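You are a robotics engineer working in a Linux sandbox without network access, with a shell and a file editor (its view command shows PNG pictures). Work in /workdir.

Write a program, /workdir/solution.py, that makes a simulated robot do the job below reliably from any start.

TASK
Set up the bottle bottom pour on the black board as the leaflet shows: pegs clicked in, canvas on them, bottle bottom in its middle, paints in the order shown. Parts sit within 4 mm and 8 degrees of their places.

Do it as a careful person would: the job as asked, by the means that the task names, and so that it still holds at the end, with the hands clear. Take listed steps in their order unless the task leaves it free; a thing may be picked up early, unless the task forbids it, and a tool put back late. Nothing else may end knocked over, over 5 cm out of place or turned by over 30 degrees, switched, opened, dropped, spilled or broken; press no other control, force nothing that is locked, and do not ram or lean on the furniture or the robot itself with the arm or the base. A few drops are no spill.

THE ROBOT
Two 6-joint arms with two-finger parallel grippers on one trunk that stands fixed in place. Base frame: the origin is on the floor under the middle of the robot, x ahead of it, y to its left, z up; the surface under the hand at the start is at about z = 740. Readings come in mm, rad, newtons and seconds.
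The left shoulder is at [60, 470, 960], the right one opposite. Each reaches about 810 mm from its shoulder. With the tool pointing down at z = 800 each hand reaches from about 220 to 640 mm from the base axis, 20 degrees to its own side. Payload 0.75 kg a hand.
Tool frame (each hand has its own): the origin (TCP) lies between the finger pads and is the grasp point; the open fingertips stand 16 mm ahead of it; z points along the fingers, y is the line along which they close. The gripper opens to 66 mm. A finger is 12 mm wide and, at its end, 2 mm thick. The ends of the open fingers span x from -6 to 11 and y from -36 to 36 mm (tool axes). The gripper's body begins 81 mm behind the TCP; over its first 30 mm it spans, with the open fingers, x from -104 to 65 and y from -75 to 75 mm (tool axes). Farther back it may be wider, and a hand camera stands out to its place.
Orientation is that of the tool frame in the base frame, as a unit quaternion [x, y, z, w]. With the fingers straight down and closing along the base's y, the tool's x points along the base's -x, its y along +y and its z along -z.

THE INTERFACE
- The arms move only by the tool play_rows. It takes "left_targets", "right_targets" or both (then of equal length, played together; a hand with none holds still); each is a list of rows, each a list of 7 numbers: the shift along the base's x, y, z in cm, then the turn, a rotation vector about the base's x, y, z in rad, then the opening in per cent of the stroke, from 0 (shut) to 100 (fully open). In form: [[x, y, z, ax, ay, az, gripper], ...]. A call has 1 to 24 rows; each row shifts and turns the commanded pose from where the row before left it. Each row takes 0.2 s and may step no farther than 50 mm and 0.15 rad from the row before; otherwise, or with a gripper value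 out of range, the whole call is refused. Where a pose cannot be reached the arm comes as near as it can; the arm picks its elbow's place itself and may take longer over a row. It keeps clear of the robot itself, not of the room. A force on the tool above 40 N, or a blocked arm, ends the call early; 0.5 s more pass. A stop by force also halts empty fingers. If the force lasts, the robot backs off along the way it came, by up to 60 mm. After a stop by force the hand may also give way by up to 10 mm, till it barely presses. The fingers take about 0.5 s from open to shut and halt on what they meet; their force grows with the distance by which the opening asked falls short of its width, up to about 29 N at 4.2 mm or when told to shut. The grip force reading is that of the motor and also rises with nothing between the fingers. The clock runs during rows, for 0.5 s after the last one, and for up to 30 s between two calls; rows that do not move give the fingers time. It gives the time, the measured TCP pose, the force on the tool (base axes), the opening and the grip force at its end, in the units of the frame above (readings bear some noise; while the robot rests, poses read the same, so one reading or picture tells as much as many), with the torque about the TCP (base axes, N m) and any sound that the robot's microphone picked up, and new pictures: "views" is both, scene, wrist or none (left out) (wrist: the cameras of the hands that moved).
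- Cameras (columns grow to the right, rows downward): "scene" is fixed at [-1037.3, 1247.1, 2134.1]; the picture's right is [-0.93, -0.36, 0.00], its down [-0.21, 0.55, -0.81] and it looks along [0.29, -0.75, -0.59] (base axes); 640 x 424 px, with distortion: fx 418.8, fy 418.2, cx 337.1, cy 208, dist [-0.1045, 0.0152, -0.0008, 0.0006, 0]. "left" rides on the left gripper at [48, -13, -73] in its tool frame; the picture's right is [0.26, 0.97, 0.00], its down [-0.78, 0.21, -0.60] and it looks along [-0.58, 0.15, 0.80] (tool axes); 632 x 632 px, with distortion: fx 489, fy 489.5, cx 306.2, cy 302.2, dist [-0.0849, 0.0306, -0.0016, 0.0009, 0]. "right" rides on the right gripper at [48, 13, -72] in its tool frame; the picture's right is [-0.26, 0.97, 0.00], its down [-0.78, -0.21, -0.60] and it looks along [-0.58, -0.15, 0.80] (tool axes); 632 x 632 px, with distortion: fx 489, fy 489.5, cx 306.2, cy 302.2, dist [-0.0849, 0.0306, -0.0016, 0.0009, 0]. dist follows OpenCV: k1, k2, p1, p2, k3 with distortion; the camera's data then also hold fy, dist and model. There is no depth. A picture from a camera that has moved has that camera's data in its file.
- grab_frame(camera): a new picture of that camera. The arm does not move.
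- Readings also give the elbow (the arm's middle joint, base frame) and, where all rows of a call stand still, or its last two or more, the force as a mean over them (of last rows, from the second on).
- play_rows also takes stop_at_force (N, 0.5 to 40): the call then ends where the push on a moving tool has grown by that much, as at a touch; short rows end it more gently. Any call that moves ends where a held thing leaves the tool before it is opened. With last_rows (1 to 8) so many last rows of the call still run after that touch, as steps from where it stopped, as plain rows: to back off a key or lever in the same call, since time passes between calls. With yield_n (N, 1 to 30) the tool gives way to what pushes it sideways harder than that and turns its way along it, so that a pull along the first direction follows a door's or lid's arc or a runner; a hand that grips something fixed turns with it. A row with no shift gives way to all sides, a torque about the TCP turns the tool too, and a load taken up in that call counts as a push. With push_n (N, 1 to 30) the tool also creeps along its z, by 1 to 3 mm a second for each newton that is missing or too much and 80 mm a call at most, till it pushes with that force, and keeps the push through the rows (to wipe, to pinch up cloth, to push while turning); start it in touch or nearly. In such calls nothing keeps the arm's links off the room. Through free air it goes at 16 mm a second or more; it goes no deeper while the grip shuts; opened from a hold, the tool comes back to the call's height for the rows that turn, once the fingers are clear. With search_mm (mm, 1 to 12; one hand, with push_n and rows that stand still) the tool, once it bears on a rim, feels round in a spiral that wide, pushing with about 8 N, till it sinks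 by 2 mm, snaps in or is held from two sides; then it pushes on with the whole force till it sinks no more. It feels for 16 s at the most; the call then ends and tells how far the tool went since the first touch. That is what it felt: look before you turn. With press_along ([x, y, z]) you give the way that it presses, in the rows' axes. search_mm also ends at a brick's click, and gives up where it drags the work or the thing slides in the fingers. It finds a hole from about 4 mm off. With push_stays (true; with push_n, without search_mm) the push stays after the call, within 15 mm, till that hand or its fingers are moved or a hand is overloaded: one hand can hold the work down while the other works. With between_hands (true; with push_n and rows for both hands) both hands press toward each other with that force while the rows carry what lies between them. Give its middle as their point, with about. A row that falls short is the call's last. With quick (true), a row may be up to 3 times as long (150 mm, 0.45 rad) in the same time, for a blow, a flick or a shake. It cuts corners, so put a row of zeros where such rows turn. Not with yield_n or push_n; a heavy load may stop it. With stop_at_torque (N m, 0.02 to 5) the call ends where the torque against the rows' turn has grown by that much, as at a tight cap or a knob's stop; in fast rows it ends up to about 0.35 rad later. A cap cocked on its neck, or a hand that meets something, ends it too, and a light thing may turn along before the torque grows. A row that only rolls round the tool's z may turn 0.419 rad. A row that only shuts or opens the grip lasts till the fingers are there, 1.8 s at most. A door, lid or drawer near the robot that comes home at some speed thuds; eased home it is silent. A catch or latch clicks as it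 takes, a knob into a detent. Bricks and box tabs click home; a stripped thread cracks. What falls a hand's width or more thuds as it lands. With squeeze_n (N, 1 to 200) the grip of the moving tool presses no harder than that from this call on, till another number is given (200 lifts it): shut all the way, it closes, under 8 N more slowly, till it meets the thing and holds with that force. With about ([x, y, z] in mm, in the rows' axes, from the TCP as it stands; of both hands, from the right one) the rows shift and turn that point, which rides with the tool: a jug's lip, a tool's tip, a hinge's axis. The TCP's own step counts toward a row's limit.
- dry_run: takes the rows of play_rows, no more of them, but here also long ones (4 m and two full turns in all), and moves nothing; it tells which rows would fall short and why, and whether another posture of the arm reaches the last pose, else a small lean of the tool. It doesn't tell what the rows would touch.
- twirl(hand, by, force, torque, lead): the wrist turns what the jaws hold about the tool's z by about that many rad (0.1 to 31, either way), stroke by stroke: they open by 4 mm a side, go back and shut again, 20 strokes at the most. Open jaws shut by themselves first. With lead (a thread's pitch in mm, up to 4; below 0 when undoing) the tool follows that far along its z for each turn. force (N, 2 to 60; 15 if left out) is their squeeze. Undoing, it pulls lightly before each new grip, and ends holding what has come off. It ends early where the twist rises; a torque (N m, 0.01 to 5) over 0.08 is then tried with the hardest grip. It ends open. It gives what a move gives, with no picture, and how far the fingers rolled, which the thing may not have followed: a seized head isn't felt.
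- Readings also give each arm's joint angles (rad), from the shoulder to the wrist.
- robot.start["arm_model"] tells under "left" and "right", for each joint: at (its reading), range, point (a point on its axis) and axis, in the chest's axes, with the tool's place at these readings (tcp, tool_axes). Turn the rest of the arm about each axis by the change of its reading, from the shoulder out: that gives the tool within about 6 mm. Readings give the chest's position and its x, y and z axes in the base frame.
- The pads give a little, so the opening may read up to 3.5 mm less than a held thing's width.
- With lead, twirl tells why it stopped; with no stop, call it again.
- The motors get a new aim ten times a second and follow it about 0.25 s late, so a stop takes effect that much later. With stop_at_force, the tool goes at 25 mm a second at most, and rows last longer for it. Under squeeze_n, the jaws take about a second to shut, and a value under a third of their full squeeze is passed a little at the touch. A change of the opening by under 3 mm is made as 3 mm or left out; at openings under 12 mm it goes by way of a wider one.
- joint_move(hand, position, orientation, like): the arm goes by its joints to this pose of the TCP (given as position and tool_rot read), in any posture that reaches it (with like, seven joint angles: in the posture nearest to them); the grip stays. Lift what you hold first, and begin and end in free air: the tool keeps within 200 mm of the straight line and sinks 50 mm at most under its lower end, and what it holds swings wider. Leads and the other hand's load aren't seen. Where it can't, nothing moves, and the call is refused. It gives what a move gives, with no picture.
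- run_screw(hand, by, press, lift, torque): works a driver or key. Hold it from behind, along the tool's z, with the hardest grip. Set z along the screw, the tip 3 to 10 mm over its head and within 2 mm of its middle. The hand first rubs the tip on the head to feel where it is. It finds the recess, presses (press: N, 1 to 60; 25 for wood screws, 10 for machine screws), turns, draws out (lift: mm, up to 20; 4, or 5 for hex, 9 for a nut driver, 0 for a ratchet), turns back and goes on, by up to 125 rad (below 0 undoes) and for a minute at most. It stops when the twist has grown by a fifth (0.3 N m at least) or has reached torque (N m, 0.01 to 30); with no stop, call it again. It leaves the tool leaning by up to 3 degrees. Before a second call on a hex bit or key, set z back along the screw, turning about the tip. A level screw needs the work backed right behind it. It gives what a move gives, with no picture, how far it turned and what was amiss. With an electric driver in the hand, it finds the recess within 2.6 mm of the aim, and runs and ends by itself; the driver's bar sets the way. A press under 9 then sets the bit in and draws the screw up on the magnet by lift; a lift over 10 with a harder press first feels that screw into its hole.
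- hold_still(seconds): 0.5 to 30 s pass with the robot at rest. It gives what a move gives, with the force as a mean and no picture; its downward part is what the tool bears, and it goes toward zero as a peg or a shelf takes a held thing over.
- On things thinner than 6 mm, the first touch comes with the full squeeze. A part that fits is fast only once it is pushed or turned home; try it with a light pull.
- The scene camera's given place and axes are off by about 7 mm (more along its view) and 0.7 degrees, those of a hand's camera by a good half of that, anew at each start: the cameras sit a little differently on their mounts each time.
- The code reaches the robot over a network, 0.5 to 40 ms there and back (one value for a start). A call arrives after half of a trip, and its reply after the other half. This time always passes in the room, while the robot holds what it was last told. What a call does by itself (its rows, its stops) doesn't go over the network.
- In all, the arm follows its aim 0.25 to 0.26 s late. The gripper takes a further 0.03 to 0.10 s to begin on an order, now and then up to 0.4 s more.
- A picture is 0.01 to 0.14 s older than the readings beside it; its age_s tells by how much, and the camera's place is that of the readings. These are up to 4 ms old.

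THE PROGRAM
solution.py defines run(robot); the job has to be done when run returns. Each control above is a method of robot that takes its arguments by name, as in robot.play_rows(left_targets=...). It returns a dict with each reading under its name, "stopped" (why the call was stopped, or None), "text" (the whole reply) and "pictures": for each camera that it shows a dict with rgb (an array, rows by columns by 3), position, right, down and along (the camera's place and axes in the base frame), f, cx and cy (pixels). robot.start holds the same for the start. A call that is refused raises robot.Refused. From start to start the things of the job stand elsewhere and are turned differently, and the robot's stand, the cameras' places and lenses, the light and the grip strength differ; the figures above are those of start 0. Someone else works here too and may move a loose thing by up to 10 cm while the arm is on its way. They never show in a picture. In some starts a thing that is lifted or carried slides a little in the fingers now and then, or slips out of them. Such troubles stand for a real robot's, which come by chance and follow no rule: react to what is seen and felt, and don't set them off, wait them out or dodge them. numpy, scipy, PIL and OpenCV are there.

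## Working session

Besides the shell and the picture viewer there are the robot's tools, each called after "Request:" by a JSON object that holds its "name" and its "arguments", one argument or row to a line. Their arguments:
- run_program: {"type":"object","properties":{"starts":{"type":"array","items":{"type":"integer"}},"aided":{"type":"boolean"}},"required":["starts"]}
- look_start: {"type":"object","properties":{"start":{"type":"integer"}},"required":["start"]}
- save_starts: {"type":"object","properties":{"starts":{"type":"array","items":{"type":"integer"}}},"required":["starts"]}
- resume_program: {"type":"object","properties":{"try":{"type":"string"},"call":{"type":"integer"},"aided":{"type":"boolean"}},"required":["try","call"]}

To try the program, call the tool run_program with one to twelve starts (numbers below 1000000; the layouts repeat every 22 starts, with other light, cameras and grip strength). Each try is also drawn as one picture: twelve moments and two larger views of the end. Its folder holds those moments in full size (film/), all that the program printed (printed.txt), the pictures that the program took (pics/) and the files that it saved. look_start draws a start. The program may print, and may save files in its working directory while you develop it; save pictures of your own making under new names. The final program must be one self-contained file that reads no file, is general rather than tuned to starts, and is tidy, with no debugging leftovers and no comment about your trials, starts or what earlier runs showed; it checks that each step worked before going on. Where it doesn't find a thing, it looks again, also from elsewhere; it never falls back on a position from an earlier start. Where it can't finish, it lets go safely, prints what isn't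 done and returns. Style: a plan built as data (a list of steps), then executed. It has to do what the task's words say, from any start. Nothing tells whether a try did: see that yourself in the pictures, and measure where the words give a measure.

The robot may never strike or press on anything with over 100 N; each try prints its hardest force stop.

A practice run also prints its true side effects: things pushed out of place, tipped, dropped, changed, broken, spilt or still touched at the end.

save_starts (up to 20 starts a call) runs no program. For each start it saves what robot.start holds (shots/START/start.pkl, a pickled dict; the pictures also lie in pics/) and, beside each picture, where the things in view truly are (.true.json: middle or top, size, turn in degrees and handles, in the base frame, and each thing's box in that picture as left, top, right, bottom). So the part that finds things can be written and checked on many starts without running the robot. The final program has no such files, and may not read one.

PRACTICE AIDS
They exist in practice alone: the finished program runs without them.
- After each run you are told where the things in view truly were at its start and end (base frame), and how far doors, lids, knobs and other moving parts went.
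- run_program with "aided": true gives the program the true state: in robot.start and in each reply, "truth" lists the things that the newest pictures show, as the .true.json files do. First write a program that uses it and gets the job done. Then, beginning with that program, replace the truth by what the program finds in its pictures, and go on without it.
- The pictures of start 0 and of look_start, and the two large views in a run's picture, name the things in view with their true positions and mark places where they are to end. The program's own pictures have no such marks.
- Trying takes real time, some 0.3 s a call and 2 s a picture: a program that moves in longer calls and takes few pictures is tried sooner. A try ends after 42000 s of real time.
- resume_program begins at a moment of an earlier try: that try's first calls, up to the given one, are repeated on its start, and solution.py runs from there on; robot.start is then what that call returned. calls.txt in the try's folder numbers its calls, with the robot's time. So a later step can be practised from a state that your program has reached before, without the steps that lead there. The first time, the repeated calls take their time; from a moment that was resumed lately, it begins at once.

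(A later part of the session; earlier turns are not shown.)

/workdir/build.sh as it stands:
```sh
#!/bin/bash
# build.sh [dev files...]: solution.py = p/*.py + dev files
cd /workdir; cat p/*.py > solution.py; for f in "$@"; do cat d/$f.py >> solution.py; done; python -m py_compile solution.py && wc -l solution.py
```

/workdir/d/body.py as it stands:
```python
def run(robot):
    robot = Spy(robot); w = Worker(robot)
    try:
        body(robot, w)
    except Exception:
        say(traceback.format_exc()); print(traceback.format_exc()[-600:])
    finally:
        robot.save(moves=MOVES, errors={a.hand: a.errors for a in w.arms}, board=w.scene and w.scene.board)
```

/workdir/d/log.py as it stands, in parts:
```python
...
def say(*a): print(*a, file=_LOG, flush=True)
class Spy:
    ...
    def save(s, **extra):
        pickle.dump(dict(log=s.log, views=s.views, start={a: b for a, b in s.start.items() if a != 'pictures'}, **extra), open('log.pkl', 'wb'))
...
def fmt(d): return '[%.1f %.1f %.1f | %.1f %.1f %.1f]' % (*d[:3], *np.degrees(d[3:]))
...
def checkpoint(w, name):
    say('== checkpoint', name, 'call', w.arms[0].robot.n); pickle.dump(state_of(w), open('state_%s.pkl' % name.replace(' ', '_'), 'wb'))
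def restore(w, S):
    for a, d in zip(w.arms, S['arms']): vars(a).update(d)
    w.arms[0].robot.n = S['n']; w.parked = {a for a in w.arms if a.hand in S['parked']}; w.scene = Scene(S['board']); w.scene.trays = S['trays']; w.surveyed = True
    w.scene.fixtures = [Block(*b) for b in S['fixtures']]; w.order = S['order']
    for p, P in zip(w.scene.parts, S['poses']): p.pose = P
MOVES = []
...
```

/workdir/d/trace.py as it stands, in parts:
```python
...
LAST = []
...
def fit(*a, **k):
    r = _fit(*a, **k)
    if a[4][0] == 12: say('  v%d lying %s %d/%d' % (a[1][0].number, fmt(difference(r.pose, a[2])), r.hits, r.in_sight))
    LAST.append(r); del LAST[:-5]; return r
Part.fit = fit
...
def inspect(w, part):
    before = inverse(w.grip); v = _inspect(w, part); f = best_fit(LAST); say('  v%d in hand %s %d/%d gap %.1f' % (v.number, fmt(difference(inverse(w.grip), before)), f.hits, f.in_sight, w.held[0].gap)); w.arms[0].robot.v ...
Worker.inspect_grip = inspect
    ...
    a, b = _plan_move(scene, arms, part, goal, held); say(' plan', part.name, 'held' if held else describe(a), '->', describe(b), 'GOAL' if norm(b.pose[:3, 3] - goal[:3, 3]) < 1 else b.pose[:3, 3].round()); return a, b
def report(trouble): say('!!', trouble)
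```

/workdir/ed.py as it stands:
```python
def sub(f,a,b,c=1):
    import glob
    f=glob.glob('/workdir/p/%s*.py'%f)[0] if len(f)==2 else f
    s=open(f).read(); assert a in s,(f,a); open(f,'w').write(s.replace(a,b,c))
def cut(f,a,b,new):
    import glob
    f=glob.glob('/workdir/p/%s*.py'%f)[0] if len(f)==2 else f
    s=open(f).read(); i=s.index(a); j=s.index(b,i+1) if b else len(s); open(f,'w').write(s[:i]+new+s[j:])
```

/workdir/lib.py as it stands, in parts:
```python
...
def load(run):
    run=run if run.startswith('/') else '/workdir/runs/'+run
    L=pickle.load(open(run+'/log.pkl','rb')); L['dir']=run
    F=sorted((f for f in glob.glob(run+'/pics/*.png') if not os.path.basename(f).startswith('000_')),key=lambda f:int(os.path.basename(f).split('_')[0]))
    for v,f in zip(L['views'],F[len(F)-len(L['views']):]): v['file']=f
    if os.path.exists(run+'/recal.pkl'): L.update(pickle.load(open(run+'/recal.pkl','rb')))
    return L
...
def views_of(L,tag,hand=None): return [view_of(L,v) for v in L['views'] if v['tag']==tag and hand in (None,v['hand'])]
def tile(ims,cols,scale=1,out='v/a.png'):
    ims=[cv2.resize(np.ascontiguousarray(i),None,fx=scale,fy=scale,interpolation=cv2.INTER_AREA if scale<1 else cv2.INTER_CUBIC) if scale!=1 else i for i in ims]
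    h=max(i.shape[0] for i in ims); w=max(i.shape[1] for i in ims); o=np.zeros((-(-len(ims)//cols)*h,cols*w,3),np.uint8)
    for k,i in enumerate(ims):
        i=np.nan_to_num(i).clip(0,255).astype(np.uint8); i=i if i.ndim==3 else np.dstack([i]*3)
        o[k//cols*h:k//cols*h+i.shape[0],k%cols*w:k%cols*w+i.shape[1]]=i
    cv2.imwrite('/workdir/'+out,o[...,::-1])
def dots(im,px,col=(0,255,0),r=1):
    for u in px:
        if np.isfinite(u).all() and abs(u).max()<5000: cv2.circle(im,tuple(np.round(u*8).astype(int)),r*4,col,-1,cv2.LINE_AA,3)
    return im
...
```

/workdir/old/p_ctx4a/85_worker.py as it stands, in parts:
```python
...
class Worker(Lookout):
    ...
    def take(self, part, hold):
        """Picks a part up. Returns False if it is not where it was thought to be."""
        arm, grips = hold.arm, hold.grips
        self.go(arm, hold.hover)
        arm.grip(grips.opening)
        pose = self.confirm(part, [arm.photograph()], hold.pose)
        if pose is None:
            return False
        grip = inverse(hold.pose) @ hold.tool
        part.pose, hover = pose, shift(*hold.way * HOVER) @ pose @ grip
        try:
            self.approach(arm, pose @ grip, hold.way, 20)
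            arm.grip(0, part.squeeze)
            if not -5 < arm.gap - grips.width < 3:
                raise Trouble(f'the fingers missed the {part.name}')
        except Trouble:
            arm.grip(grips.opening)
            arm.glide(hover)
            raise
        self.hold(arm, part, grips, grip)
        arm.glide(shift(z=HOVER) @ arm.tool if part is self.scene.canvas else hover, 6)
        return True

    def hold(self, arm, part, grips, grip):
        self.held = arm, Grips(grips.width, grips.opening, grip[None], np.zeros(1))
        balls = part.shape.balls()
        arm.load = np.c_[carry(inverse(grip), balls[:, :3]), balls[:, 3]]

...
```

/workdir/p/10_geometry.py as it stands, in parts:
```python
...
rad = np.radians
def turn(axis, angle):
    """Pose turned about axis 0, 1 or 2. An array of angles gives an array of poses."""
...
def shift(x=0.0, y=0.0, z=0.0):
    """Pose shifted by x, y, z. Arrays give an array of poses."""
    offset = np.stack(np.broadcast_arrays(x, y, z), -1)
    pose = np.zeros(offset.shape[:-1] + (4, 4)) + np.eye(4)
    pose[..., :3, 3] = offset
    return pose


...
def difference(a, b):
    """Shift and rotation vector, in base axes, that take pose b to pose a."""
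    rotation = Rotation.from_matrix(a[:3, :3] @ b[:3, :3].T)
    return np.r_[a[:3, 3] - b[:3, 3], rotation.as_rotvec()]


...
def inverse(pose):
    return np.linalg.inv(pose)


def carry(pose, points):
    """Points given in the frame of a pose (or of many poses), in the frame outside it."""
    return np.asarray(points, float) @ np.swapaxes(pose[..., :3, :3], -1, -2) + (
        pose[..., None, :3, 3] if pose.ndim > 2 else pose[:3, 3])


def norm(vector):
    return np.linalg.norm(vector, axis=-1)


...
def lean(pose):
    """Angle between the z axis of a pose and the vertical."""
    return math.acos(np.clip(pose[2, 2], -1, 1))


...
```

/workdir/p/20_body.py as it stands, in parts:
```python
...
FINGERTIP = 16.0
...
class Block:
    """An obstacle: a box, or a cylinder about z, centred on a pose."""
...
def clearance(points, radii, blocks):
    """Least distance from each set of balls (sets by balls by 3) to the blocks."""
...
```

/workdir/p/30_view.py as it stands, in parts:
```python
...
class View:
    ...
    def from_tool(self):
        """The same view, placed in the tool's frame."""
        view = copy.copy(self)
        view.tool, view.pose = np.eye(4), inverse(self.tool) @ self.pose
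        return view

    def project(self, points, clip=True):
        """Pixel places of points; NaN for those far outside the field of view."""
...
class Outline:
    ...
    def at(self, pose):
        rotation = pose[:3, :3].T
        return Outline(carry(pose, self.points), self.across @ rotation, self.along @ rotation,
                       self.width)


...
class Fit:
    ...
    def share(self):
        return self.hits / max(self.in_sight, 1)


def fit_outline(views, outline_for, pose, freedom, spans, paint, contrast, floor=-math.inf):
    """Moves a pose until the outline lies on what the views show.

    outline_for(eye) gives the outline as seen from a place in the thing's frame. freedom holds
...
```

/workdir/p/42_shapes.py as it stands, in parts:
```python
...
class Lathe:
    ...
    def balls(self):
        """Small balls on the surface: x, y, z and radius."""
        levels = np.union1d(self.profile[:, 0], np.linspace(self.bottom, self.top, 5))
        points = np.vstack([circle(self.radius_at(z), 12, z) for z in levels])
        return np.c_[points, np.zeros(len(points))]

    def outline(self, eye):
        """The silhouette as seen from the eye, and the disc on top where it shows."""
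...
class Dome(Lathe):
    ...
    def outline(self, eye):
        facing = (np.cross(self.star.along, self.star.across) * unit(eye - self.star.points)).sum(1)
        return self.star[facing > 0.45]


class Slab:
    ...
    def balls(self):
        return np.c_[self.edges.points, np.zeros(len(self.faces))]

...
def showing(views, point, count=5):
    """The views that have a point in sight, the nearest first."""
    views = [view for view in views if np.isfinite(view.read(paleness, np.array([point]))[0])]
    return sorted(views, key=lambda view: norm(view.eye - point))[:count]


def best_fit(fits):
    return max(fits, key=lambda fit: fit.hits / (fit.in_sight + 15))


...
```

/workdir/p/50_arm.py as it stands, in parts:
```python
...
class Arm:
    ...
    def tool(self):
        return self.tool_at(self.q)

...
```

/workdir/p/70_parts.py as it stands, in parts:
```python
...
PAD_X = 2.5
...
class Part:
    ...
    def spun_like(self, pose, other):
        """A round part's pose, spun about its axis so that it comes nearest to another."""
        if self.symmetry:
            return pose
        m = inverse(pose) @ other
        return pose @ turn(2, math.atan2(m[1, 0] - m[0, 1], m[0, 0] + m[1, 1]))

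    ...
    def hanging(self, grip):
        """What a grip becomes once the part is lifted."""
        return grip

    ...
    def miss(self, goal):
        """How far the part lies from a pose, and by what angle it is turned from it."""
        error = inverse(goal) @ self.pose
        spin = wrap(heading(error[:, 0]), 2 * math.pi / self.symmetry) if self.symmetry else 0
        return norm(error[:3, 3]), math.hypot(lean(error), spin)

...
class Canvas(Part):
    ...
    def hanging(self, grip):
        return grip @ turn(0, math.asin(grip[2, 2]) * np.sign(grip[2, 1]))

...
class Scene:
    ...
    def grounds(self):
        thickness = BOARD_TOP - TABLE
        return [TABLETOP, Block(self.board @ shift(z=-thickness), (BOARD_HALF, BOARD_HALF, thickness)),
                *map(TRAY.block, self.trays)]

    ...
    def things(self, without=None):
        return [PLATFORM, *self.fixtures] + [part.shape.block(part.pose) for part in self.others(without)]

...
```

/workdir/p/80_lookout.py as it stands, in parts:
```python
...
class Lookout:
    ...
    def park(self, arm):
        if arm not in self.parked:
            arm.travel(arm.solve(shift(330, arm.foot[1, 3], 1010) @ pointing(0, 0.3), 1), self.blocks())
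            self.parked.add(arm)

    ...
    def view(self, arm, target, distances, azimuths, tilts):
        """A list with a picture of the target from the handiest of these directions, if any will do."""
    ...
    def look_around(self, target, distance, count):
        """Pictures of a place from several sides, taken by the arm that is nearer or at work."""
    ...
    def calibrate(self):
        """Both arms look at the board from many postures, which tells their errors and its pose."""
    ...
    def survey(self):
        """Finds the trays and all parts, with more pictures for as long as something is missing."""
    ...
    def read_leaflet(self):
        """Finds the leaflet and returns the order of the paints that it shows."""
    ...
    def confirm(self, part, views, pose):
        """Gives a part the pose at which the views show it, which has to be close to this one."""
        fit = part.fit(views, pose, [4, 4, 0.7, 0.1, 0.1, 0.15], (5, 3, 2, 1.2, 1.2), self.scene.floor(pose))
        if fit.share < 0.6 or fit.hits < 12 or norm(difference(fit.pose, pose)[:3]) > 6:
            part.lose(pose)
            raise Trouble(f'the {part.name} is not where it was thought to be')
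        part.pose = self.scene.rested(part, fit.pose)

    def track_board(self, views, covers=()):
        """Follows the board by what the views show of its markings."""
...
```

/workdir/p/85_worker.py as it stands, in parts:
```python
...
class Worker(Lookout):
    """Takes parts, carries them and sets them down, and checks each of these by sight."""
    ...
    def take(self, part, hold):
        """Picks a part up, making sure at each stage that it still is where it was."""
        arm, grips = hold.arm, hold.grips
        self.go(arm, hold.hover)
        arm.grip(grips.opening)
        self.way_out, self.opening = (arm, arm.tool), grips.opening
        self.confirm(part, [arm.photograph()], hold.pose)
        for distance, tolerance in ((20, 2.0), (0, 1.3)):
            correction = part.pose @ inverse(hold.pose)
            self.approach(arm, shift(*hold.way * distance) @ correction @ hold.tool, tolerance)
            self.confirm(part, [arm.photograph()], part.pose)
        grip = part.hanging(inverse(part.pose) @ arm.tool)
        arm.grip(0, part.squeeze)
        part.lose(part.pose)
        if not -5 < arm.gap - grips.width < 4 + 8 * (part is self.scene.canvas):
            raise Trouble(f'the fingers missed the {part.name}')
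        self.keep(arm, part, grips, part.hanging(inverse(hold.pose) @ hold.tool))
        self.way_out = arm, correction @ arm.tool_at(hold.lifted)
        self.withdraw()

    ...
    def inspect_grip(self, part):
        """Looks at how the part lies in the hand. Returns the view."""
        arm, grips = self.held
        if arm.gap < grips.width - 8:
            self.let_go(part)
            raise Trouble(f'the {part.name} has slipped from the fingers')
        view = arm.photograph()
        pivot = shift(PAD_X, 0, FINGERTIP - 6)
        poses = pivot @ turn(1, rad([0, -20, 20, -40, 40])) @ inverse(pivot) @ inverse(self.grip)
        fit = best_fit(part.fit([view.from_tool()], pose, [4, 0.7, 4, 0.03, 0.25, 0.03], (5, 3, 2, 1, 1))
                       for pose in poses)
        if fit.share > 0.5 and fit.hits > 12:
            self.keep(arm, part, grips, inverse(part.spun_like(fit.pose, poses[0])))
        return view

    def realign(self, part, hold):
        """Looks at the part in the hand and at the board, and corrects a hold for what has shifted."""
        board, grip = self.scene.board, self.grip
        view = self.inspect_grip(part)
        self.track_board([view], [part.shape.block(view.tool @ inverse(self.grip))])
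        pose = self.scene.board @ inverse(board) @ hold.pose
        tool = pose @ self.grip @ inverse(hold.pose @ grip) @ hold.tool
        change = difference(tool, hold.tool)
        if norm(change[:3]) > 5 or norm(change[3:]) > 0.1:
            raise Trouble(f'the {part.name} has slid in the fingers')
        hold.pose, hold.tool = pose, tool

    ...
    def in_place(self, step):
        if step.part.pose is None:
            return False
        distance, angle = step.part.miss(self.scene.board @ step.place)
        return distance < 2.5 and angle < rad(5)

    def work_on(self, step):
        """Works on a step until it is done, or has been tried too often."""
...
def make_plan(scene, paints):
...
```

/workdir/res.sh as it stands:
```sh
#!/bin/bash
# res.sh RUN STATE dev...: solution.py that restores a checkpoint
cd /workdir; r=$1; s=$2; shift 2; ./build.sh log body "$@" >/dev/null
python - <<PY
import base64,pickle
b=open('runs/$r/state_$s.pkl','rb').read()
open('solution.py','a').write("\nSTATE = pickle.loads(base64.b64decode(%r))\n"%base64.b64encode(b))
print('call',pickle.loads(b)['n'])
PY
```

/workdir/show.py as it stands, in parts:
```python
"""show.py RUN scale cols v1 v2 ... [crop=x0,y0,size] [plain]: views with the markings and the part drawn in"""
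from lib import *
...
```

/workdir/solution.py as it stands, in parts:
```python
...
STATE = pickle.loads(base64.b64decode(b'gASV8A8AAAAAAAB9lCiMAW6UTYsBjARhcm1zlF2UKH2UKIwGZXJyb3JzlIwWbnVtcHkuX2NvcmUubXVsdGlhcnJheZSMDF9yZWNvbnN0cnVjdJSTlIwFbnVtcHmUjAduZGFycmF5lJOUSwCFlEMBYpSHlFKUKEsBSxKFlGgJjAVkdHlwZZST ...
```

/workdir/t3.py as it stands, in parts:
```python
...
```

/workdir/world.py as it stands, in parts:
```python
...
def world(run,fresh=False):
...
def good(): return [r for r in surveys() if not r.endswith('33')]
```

```bash
cd /workdir && cat runs/031_start0/dev.txt | cut -c1-100
```

```text
 plan canvas left g17 tilt 66 cost 2.4 -> left g17 tilt 64 cost 2.7 GOAL
  v0 confirm  [0.7 -0.5 0.4 | -0.2 -0.1 -0.1] 57/57
  v1 confirm  [-0.6 0.9 0.5 | 0.1 -0.1 -0.4] 50/58
  v2 confirm  [0.1 0.1 -0.1 | 0.0 0.1 -0.3] 55/59
  #412 shut gap 23.8
  v3 in hand [2.8 -1.9 3.7 | 1.4 -1.6 -0.2] 45/48 gap 16.2
#417 REFUSED joint_move it found no way there; nothing moved
#420 REFUSED joint_move it found no way there; nothing moved
  v4 in hand [2.9 0.4 -2.8 | -0.3 2.0 0.2] 44/47 gap 16.2
  #432 shut gap 16.8
  v5 lying [3.8 -5.4 0.2 | -0.4 0.2 -0.5] 45/54
  v6 lying [0.1 -1.2 0.2 | -0.3 0.0 0.4] 48/53
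  v7 confirm  [0.1 -0.9 0.2 | -0.2 0.1 0.9] 252/257
miss [1. 0.]
== checkpoint canvas call 455
 plan bottle bottom right g57 tilt 0 cost 0.1 -> right g57 tilt 0 cost 1.4 GOAL
  v9 confirm  [-0.5 0.8 0.0 | 0.4 -0.1 -0.2] 40/47
  v10 confirm  [0.1 -0.1 -0.0 | -0.2 0.3 0.0] 36/44
  v11 confirm  [-0.4 0.1 -0.0 | -0.1 0.7 0.1] 31/43
  #473 shut gap 54.3
  v12 in hand [-0.6 -0.8 -0.7 | -0.7 -2.0 -0.6] 33/43 gap 54.3
  v13 in hand [-0.4 -0.2 0.9 | 0.1 0.1 0.0] 32/43 gap 54.3
  v14 in hand [-0.5 -0.2 0.8 | 0.1 -0.6 -0.0] 31/43 gap 54.3
  v15 confirm  [-1.1 0.8 1.1 | -0.3 -0.6 -1.1] 90/91
miss [1.7 0. ]
== checkpoint bottle bottom call 496
 plan navy paint right g42 tilt 30 cost 0.5 -> right g42 tilt 54 cost 3.2 GOAL
  v17 confirm  [0.6 -1.0 -1.3 | -1.6 -0.2 -0.2] 49/52
  v18 confirm  [-0.4 0.2 -0.9 | -1.7 -0.1 0.4] 44/50
  v19 confirm  [0.1 -0.1 -1.6 | -1.5 -0.3 -0.5] 41/48
  #511 shut gap 41.4
  v20 in hand [1.8 0.2 -1.8 | 0.4 -7.2 -0.6] 28/32 gap 41.4
 plan navy paint held -> right g42 tilt 47 cost 2.3 [324.  72. 787.]
  v21 in hand [-1.1 -0.2 3.5 | -0.4 11.1 0.6] 26/30 gap 41.4
!! the navy paint has slid in the fingers
  v22 in hand [0.0 0.3 -3.6 | 0.1 1.4 -0.2] 26/29 gap 41.4
 plan navy paint held -> right g42 tilt 26 cost 1.2 [324.  72. 782.]
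  v23 in hand [-0.2 -0.5 3.6 | -0.2 -1.8 0.3] 29/30 gap 41.4
  v24 in hand [0.5 0.4 -3.4 | 0.2 -12.9 -0.2] 28/32 gap 41.4
!! the navy paint has slid in the fingers
  v25 in hand [0.1 0.3 -0.5 | 0.7 1.2 -0.7] 25/32 gap 41.4
 plan navy paint held -> right g42 tilt 46 cost 2.3 [324.  72. 787.]
  v26 in hand [-0.2 -0.1 -2.6 | -0.1 13.1 0.5] 21/27 gap 41.4
!! the navy paint has slid in the fingers
  v27 in hand [0.1 0.1 -0.7 | -0.1 -2.3 0.2] 22/27 gap 41.4
 plan navy paint held -> right g42 tilt 57 cost 2.7 [324.  72. 787.]
  v28 in hand [-0.0 -0.2 3.3 | 0.0 -1.3 -0.0] 24/29 gap 41.4
  v29 in hand [-0.1 -0.5 1.8 | -0.7 1.5 1.0] 27/28 gap 41.4
  v30 confirm  [0.8 -0.0 -0.3 | -0.7 0.2 -0.0] 111/122
 plan navy paint left g47 tilt 20 cost 0.0 -> left g47 tilt 20 cost 0.1 GOAL
  v32 confirm  [0.4 1.1 -0.0 | 1.5 1.5 -0.0] 56/56
  v33 confirm  [0.1 -0.1 -0.1 | 0.3 -0.3 -0.0] 54/54
  v34 confirm  [-0.4 -0.3 -0.2 | -0.9 1.0 0.0] 51/52
  #586 shut gap 44.8
  v35 in hand [-1.4 0.2 0.5 | -0.2 -1.5 -0.1] 43/44 gap 44.8
  v36 in hand [1.6 0.1 0.0 | -0.4 3.6 -0.2] 45/45 gap 44.8
  v36 board [1.1 -0.0 0.0 | 0.0 0.0 -0.1] 38/39
  v37 in hand [-0.1 0.0 0.0 | -0.1 0.0 -0.0] 41/45 gap 44.8
  v38 confirm  [-1.6 1.1 0.2 | 0.4 1.0 0.0] 106/114
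miss [1.9 0. ]
== checkpoint navy paint call 609
 plan white paint right g47 tilt 38 cost 0.4 -> right g47 tilt 38 cost 0.4 GOAL
  v40 confirm FAIL [2.4 3.3 0.0 | 1.2 2.9 0.0] 6/30
!! the white paint is not where it was thought to be
  v45 located [ 424.7 -366.2  774.6] lean 0
 plan white paint right g47 tilt 38 cost 0.4 -> right g47 tilt 38 cost 0.4 GOAL
  v46 confirm  [0.2 -0.1 -0.1 | 0.4 0.6 0.0] 28/28
  v47 confirm  [0.0 0.1 -0.2 | 0.1 -0.6 -0.0] 38/38
  v48 confirm  [-0.8 0.0 -0.3 | -0.6 0.2 -0.0] 39/44
  #655 shut gap 44.8
  v49 in hand [-1.7 -0.3 -0.2 | 0.4 -2.6 -0.3] 35/38 gap 44.8
  v50 in hand [0.0 -0.0 -0.5 | 1.0 2.0 -0.7] 31/37 gap 44.8
  v51 in hand [0.3 -0.2 -0.1 | 0.4 -1.2 -0.4] 33/37 gap 44.8
  v52 confirm  [-1.6 -1.0 -0.3 | 0.0 0.3 0.0] 53/63
miss [1.9 0. ]
== checkpoint white paint call 678
 plan turquoise paint right g47 tilt 30 cost 0.1 -> right g47 tilt 30 cost 0.1 GOAL
  v54 confirm  [0.5 -0.6 -0.1 | -1.3 -1.0 0.0] 48/56
  v55 confirm  [-0.1 0.2 -0.2 | 0.2 0.5 -0.0] 61/68
  v56 confirm  [-0.0 0.8 -0.4 | 0.4 -0.1 0.0] 67/68
  #693 shut gap 44.5
  v57 in hand [-1.4 0.7 -0.5 | -1.8 -1.1 1.1] 55/58 gap 44.5
  v58 in hand [0.3 0.1 -0.4 | -0.1 0.2 0.0] 52/57 gap 44.5
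  v59 in hand [-0.1 -0.1 -0.1 | 0.2 -0.3 -0.1] 52/57 gap 44.5
  v60 confirm  [-0.6 -0.8 0.6 | -1.2 1.0 0.0] 106/112
miss [1.1 0. ]
== checkpoint turquoise paint call 719
 plan green paint right g47 tilt 20 cost 0.0 -> right g47 tilt 20 cost 0.0 GOAL
  v62 confirm  [-0.6 0.3 -0.1 | 0.5 1.9 0.0] 56/56
  v63 confirm  [-0.2 0.7 -0.1 | 1.8 0.9 -0.0] 55/56
  v64 confirm  [-0.3 -0.3 -0.1 | -0.3 0.5 0.0] 52/52
  #733 shut gap 44.5
  v65 in hand [0.3 -0.2 -0.4 | 0.3 0.2 0.1] 44/44 gap 44.5
  v66 in hand [-0.3 -0.2 -0.3 | 0.5 -0.8 0.2] 44/44 gap 44.5
  v67 in hand [0.1 -0.2 0.1 | 0.5 0.3 0.2] 43/44 gap 44.5
  v68 confirm  [-1.6 -0.5 0.4 | -0.3 0.5 -0.0] 107/112
miss [1.7 0. ]
== checkpoint green paint call 761
 plan yellow paint right g47 tilt 10 cost 0.0 -> right g47 tilt 10 cost 0.0 GOAL
  v70 confirm  [0.4 -0.1 -0.3 | -0.3 0.2 0.0] 70/72
  v71 confirm  [0.4 0.1 -0.4 | 0.0 0.2 -0.0] 69/71
  v72 confirm  [-0.3 -0.2 -0.5 | 0.0 0.0 -0.0] 66/67
  #775 shut gap 44.5
  v73 in hand [1.5 0.9 0.4 | -1.8 0.2 0.3] 53/57 gap 44.5
  v74 in hand [-0.1 0.1 -0.2 | -0.2 -0.6 0.0] 55/57 gap 44.5
  v75 in hand [-0.1 -0.0 0.0 | -0.1 -0.2 0.0] 54/57 gap 44.5
  v76 confirm  [-0.4 0.9 0.5 | -0.2 1.3 -0.0] 105/113
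miss [1.1 0. ]
== checkpoint yellow paint call 799
```

View /workdir/runs/031_start0/film.png

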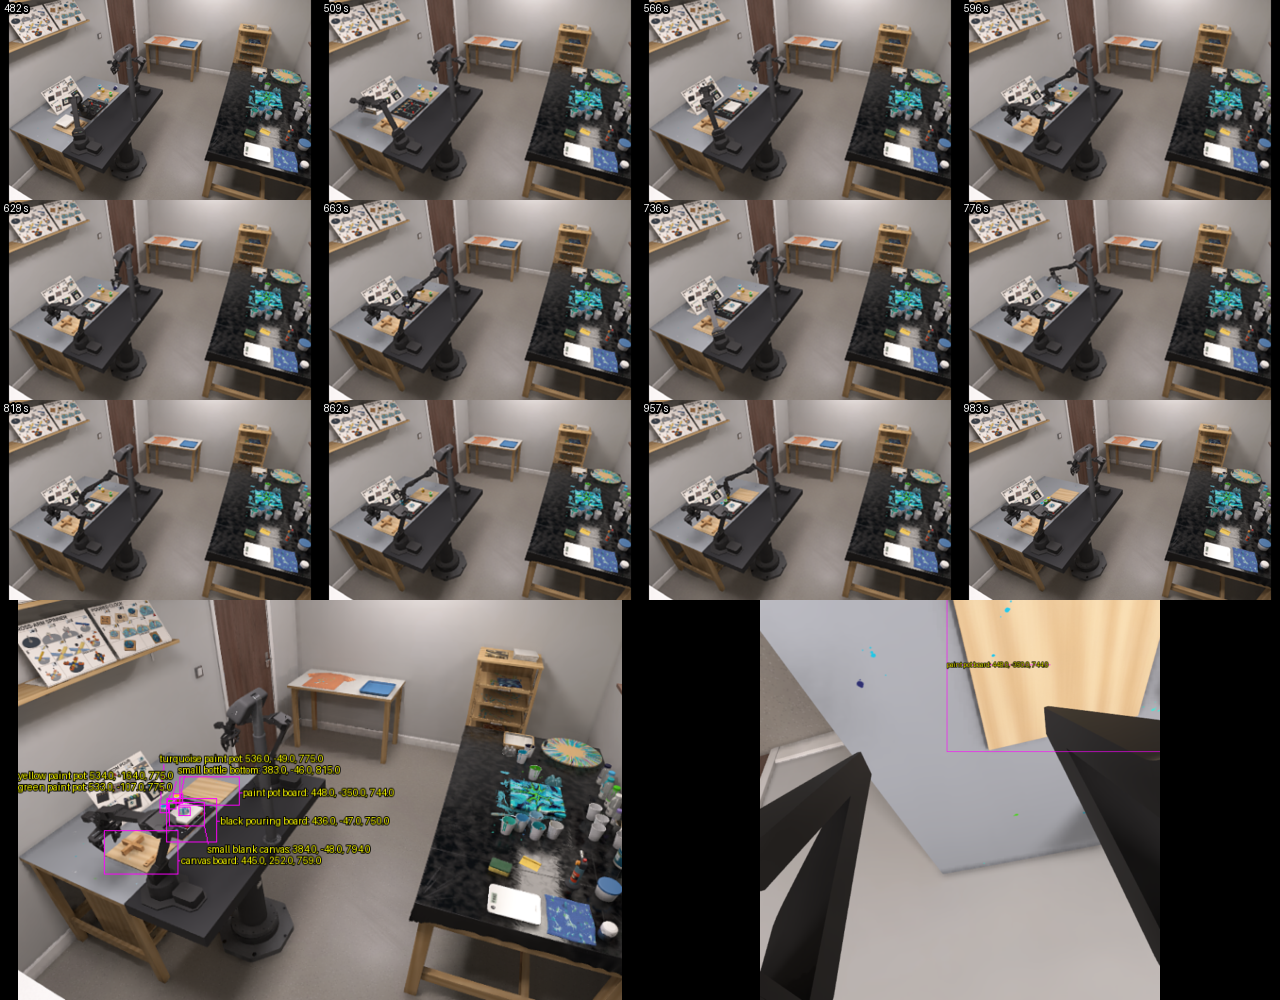

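```bash
cd /workdir && python show.py 031_start0 1.2 4 20 21 22 23 24 25 26 28 crop=150,60,330
```

```text
(no output)
```

View /workdir/v/a.png

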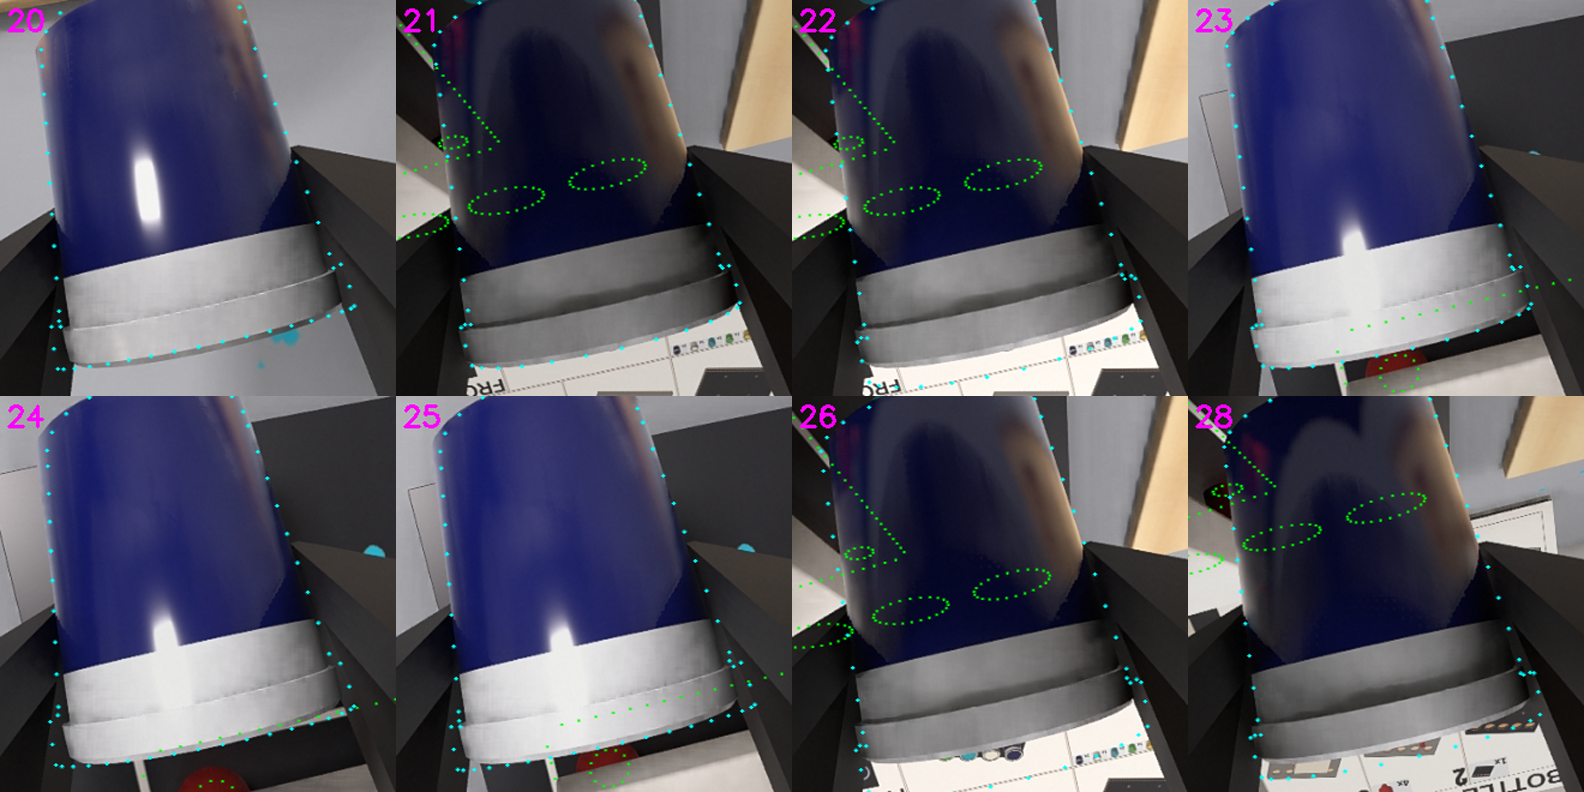

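```bash
cd /workdir && python - <<'E'
from ed import *
cut('85','''        pivot = shift(PAD_X, 0, FINGERTIP - 6)''','''    def realign(''','''        pivot, close = shift(PAD_X, 0, FINGERTIP - 6), [view.from_tool()]
        poses = pivot @ turn(1, rad([0, -15, 15, -30, 30, -50, 50])) @ inverse(pivot) @ inverse(self.grip)
        steady = part.fit(close, poses[0], [0.6, 0.5, 0.6, 0.02, 0.015, 0.02], (2, 1.2, 1))
        slid = best_fit(part.fit(close, pose, [4, 0.7, 4, 0.03, 0.25, 0.03], (7, 5, 3, 2, 1, 1))
                        for pose in poses)
        fit = slid if slid.score > steady.score + 0.1 else steady
        if fit.share > 0.5 and fit.hits > 12:
            self.keep(arm, part, grips, inverse(part.spun_like(fit.pose, poses[0])))
        return view

''')
sub('30','''        return self.hits / max(self.in_sight, 1)
''','''        return self.hits / max(self.in_sight, 1)

    @property
    def score(self):
        return self.hits / (self.in_sight + 15)
''')
sub('42','key=lambda fit: fit.hits / (fit.in_sight + 15))','key=lambda fit: fit.score)')
sub('85','''        grip = part.hanging(inverse(part.pose) @ arm.tool)
''','''        grip = inverse(hold.pose) @ hold.tool
        grip = grip @ shift(*carry(inverse(part.pose @ grip), arm.tool[:3, 3]) * [1, 0, 1])
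''')
sub('85','self.keep(arm, part, grips, part.hanging(inverse(hold.pose) @ hold.tool))','self.keep(arm, part, grips, part.hanging(grip))')
sub('70','Block(self.board @ shift(z=-thickness)','Block(self.board @ shift(0, 2, -thickness)')
sub('85','return distance < 2.5 and','return distance < 2.8 and')
sub('85','''

def report(trouble):''','''
    def review(self, plan):
        """Looks at the finished board; a part that is not seen in its place counts as lost."""
        views = self.look_around(self.scene.board[:3, 3], 360, 4)
        self.track_board(views)
        for step in plan:
            if step.part not in self.scene.pegs:
                self.confirm(step.part, views, step.part.pose)

    def execute(self, plan):
        for _ in range(4):
            for step in plan:
                self.work_on(step)
            try:
                self.review(plan)
            except Trouble as trouble:
                report(trouble)
            if self.board_state != 'lost' and all(map(self.in_place, plan)):
                return


def report(trouble):''')
open('p/90_run.py','w').write('''def run(robot):
    worker, plan = Worker(robot), []
    try:
        worker.calibrate()
        paints = worker.read_leaflet()
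        worker.survey()
        plan = make_plan(worker.scene, paints)
        worker.execute(plan)
    except Trouble as trouble:
        print(f'Giving up: {trouble}.')
    for arm in worker.arms:
        worker.park(arm)
    undone = [step.part.name for step in plan if not worker.in_place(step)]
    print(f'Not in place: {", ".join(undone) or "everything"}.' if undone or not plan else 'The pour is set up.')


''')
sub('d/trace.py',"del LAST[:-5]","del LAST[:-8]")
sub('d/trace.py',"f = best_fit(LAST); say('  v%d in hand %s %d/%d gap %.1f' % (v.number, fmt(difference(inverse(w.grip), before)), f.hits, f.in_sight, w.held[0].gap))",
 "f = best_fit(LAST[1:]); g = LAST[0]; say('  v%d in hand %s %d/%d (slid %d/%d) gap %.1f' % (v.number, fmt(difference(inverse(w.grip), before)), g.hits, g.in_sight, f.hits, f.in_sight, w.held[0].gap))")
E
cat > d/full.py <<'E'
_Worker, _run = Worker, run
def wrap_tag(cls, name, tag, after=None):
    f = getattr(cls, name)
    def g(w, *a):
        w.arms[0].robot.tag = tag; t = _time.time(); r = f(w, *a)
        if after: after(w, r, *a)
        return r
    setattr(cls, name, g)
wrap_tag(Lookout, 'calibrate', 'cal'); wrap_tag(Lookout, 'read_leaflet', 'leaflet', lambda w, r: setattr(w, 'order', r))
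def _ready(w, r):
    for p in w.scene.parts: say(p.name, p.pose[:3, 3], np.degrees(lean(p.pose)).round())
    checkpoint(w, 'ready')
wrap_tag(Lookout, 'survey', 'survey', _ready)
DONE = set()
def _done(w, r, step):
    if step.part.name not in DONE:
        DONE.add(step.part.name); say('miss', np.round(step.part.miss(w.scene.board @ step.place), 2)); checkpoint(w, step.part.name)
wrap_tag(Worker, 'work_on', 'work', _done)
def run(robot):
    global Worker
    robot = Spy(robot); W = []; init = _Worker.__init__
    def keep(w, r):
        init(w, r); W.append(w)
        if 'STATE' in globals():
            restore(w, STATE); w.calibrate = w.survey = lambda: None; w.read_leaflet = lambda: w.order
    _Worker.__init__ = keep
    try: _run(robot)
    except Exception: say(traceback.format_exc()); print(traceback.format_exc()[-400:])
    finally:
        w = W[0]; say('END', _time.process_time()); robot.save(moves=MOVES, errors={a.hand: a.errors for a in w.arms}, board=w.scene and w.scene.board)
E
sed -i 's/build.sh log body "\$@"/build.sh log "$@"/' res.sh; python t3.py
```

```text
t0 |p L1:1,1 R0:1,1|p L0:1,0|p L0:0,0|p L1:1,1 L0:0,0|c L0:2,3|b R0:0,1|n R2:0,3|w R1:0,0|t R0:0,0|g R0:0,0|y R0:0,0 21s
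23 |p L0:0,0 R0:1,1|p L0:1,0|p L0:1,1|p L0:0,0|c L0:3,3|b R0:0,2|n R0:0,0 L0:0,0|w R0:0,0 L1:1,2|t no hand can set |g R1:1,2|y R1:0,1 21s
24 |p L1:3,1 L0:0,2|p L1:1,1 L0:1,1|p L0:2,0 L0:1,1|p L0:1,1|c L0:2,3|b R0:0,1|n R1:1,1|w R0:0,1|t R0:0,0|g R0:0,0|y R2:0,0 R2:0,1 25s
25 |p no hand can take|p L0:1,1|p L0:0,0|p no hand can take|c L0:2,3|b R0:0,1|n R2:0,0 L2:1,0|w R0:0,1|t R0:0,0|g R0:0,0|y R0:0,0 18s
26 |p L0:0,0 R0:2,1|p L0:3,1|p L0:3,1|p L0:2,1 L0:0,0|c L0:2,3|b R0:0,2|n R2:0,1 L2:0,1|w R1:0,1|t R2:0,0 R2:0,1|g R2:0,0 R2:0,0|y R0:0,0 24s
27 |p L0:1,1|p L0:2,0|p L0:1,0 R0:1,0|p L1:1,1 R0:1,0|c L0:2,3|b R0:0,1|n R0:0,0|w R0:0,0|t R0:0,0|g R1:0,1|y R1:0,3 21s
28 |p L0:2,0 R0:1,1|p L0:0,0 L0:0,0|p L1:1,1 L0:1,0|p L0:0,0|c L0:2,3|b R0:0,2|n R2:1,1 L0:0,0|w R0:0,0 L0:0,0|t R0:0,0 L1:0,1|g R1:1,1|y R2:0,1 28s
29 |p L0:1,0|p L0:0,0|p L0:0,0|p L0:1,1|c no hand can take|b L0:0,2|n no hand can take|w R2:0,0 L0:0,0|t R0:3,0 R1:0,1|g R0:0,0|y R2:0,0 19s
30 |p L0:2,0 L0:1,1|p L0:2,1|p L1:1,1 L0:1,0|p L0:1,2 L0:0,0|c L0:2,3|b R0:0,2|n R2:1,1 L0:0,0|w R0:0,0 L0:0,0|t R0:0,0 L1:0,1|g R1:1,1|y R1:0,0 30s
31 |p L1:2,1 R0:1,1|p L0:1,0|p L0:0,0 L0:0,0|p L0:0,0|c L0:2,3|b R0:0,2|n R2:0,1 L2:0,1|w R2:1,0 L0:0,0|t R1:0,0|g R0:0,0|y R0:0,0 28s
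32 |p no hand can take|p L0:2,0|p L0:0,0|p L1:2,1 L0:0,0|c L0:2,3|b R0:0,2|n R0:0,0 L0:0,0|w R1:0,1|t R2:0,1|g R0:0,0|y R0:0,0 24s
34 |p L1:1,1 L0:0,1|p L0:0,0|p L0:0,0|p L1:2,1 L0:0,0|c L0:2,3|b R0:0,2|n R0:0,0 L0:0,0|w R1:1,1|t R1:0,0|g R0:0,0|y R2:1,0 R2:0,0 26s
35 |p L0:0,0 L0:1,1|p L0:2,1|p L0:2,0 L0:1,0|p L0:1,0|c L0:2,3|b R0:0,1|n R1:1,1|w R1:0,0|t R2:0,0|g R0:0,0|y R0:0,0 22s
36 |p L0:1,0|p L0:0,0 L0:0,0|p L0:1,0 L0:1,1|p L0:1,0|c L0:2,3|b R0:0,2|n R0:0,0 L0:0,0|w R2:0,0 L0:0,0|t R1:1,1|g R0:0,0|y R2:0,1 27s
37 |p L1:1,1 R0:0,1|p L0:1,0|p L0:0,0|p L0:1,0 L0:0,0|c L0:2,3|b R0:0,2|n R0:0,0 L1:0,1|w R1:1,2|t R1:0,0|g R0:0,0|y R0:0,0 26s
38 |p L0:0,0|p L0:1,0 R0:1,0|p no hand can take|p L0:3,0 R0:1,1|c L0:2,3|b R0:0,2|n R0:0,0|w R0:0,0|t R0:0,0|g R0:0,0|y R2:1,1 23s
39 |p L0:0,0 R0:2,1|p L0:0,0|p L1:1,1 L0:0,1|p L0:4,1|c L0:2,3|b R0:0,1|n R1:1,1|w R0:0,0|t R0:0,0|g R0:0,0|y R2:0,0 21s
41 |p L0:0,0 R0:0,0|p R0:2,1|p L0:0,0|p L0:0,0|c L0:2,3|b R0:0,2|n R1:0,0|w R2:0,0 R2:1,1|t R2:0,0|g R0:0,0|y R0:0,0 21s
42 |p L1:2,1 L0:2,1|p no hand can take|p L0:1,0 L0:0,0|p L0:1,0|c L0:3,3|b R0:0,2|n R0:0,0 L0:0,0|w R0:0,0 L1:0,2|t R2:0,0 L1:1,3|g no hand can set |y R2:1,2 25s
43 |p L0:0,1|p L0:0,0|p L0:3,1|p L0:3,1|c L0:2,3|b R0:0,1|n R2:0,0 L2:0,1|w R0:0,1|t R2:0,0|g R0:0,0|y R0:0,0 19s
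```

```bash
cd /workdir && cat > t7.py <<'E'
from world import *
ims=[]
for n,idx in ((25,0),(25,3),(32,0),(38,2),(42,1),(29,4),(29,6)):
    run=[r for r in good() if r.endswith('start%d'%n)][0]; S,arms=world(run); p=(S.pegs+[S.canvas,S.dome,S.pots['navy']])[idx]
    L=load(run); V=showing(views_of(L,'survey'),p.pose[:3,3],2)
    print(n,p.name,p.pose[:3,3],p.pose[:3,2],'reach',[round(norm(p.pose[:2,3]-a.foot[:2,3])) for a in arms], sorted((round(float(clearance(carry(p.pose,p.shape.balls()[:,:3])[None],0,[b])[0]),1),k) for k,b in enumerate(S.grounds()+S.things(p)))[:4])
    for v in V:
        im=v.rgb.copy(); dots(im,v.project(p.shape.outline(carry(inverse(p.pose),v.eye)).at(p.pose).points),(0,255,255),1)
        c=v.project(p.pose[:3,3]).astype(int); r=80 if idx<4 else 200
        ims.append(cv2.resize(np.pad(im,((r,r),(r,r),(0,0)))[c[1]:c[1]+2*r,c[0]:c[0]+2*r],(340,340)))
tile(ims,4)
E
python t7.py
```

```text
25 peg 1 [376.87 186.95 758.17] [-0.27  0.96  0.02] reach [425, 729] [(-1.3, 6), (-0.0, 3), (8.6, 0), (56.5, 12)]
25 peg 4 [329.37 102.12 749.58] [ 0.82 -0.56  0.05] reach [456, 632] [(0.0, 0), (0.8, 1), (22.2, 3), (49.6, 6)]
32 peg 1 [302.25 302.78 757.09] [0.68 0.74 0.  ] reach [294, 810] [(-0.0, 3), (1.5, 6), (7.6, 0), (50.1, 10)]
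38 peg 3 [335.36 148.04 758.54] [-0.77  0.63  0.02] reach [424, 677] [(-0.7, 6), (-0.0, 3), (8.9, 0), (46.3, 9)]
42 peg 2 [717.91 247.92 749.61] [-0.62  0.79  0.02] reach [694, 974] [(0.0, 0), (4.6, 2), (40.5, 1), (41.0, 12)]
29 canvas [1053.51  -72.54  764.29] [-0.27  0.06  0.96] reach [1132, 1070] [(-5.8, 0), (72.0, 5), (200.0, 1), (200.0, 2)]
29 navy paint [ 382.84 -284.11  761.96] [-0.02  0.01  1.  ] reach [820, 373] [(-9.2, 6), (-4.4, 0), (-0.3, 3), (56.4, 7)]
```

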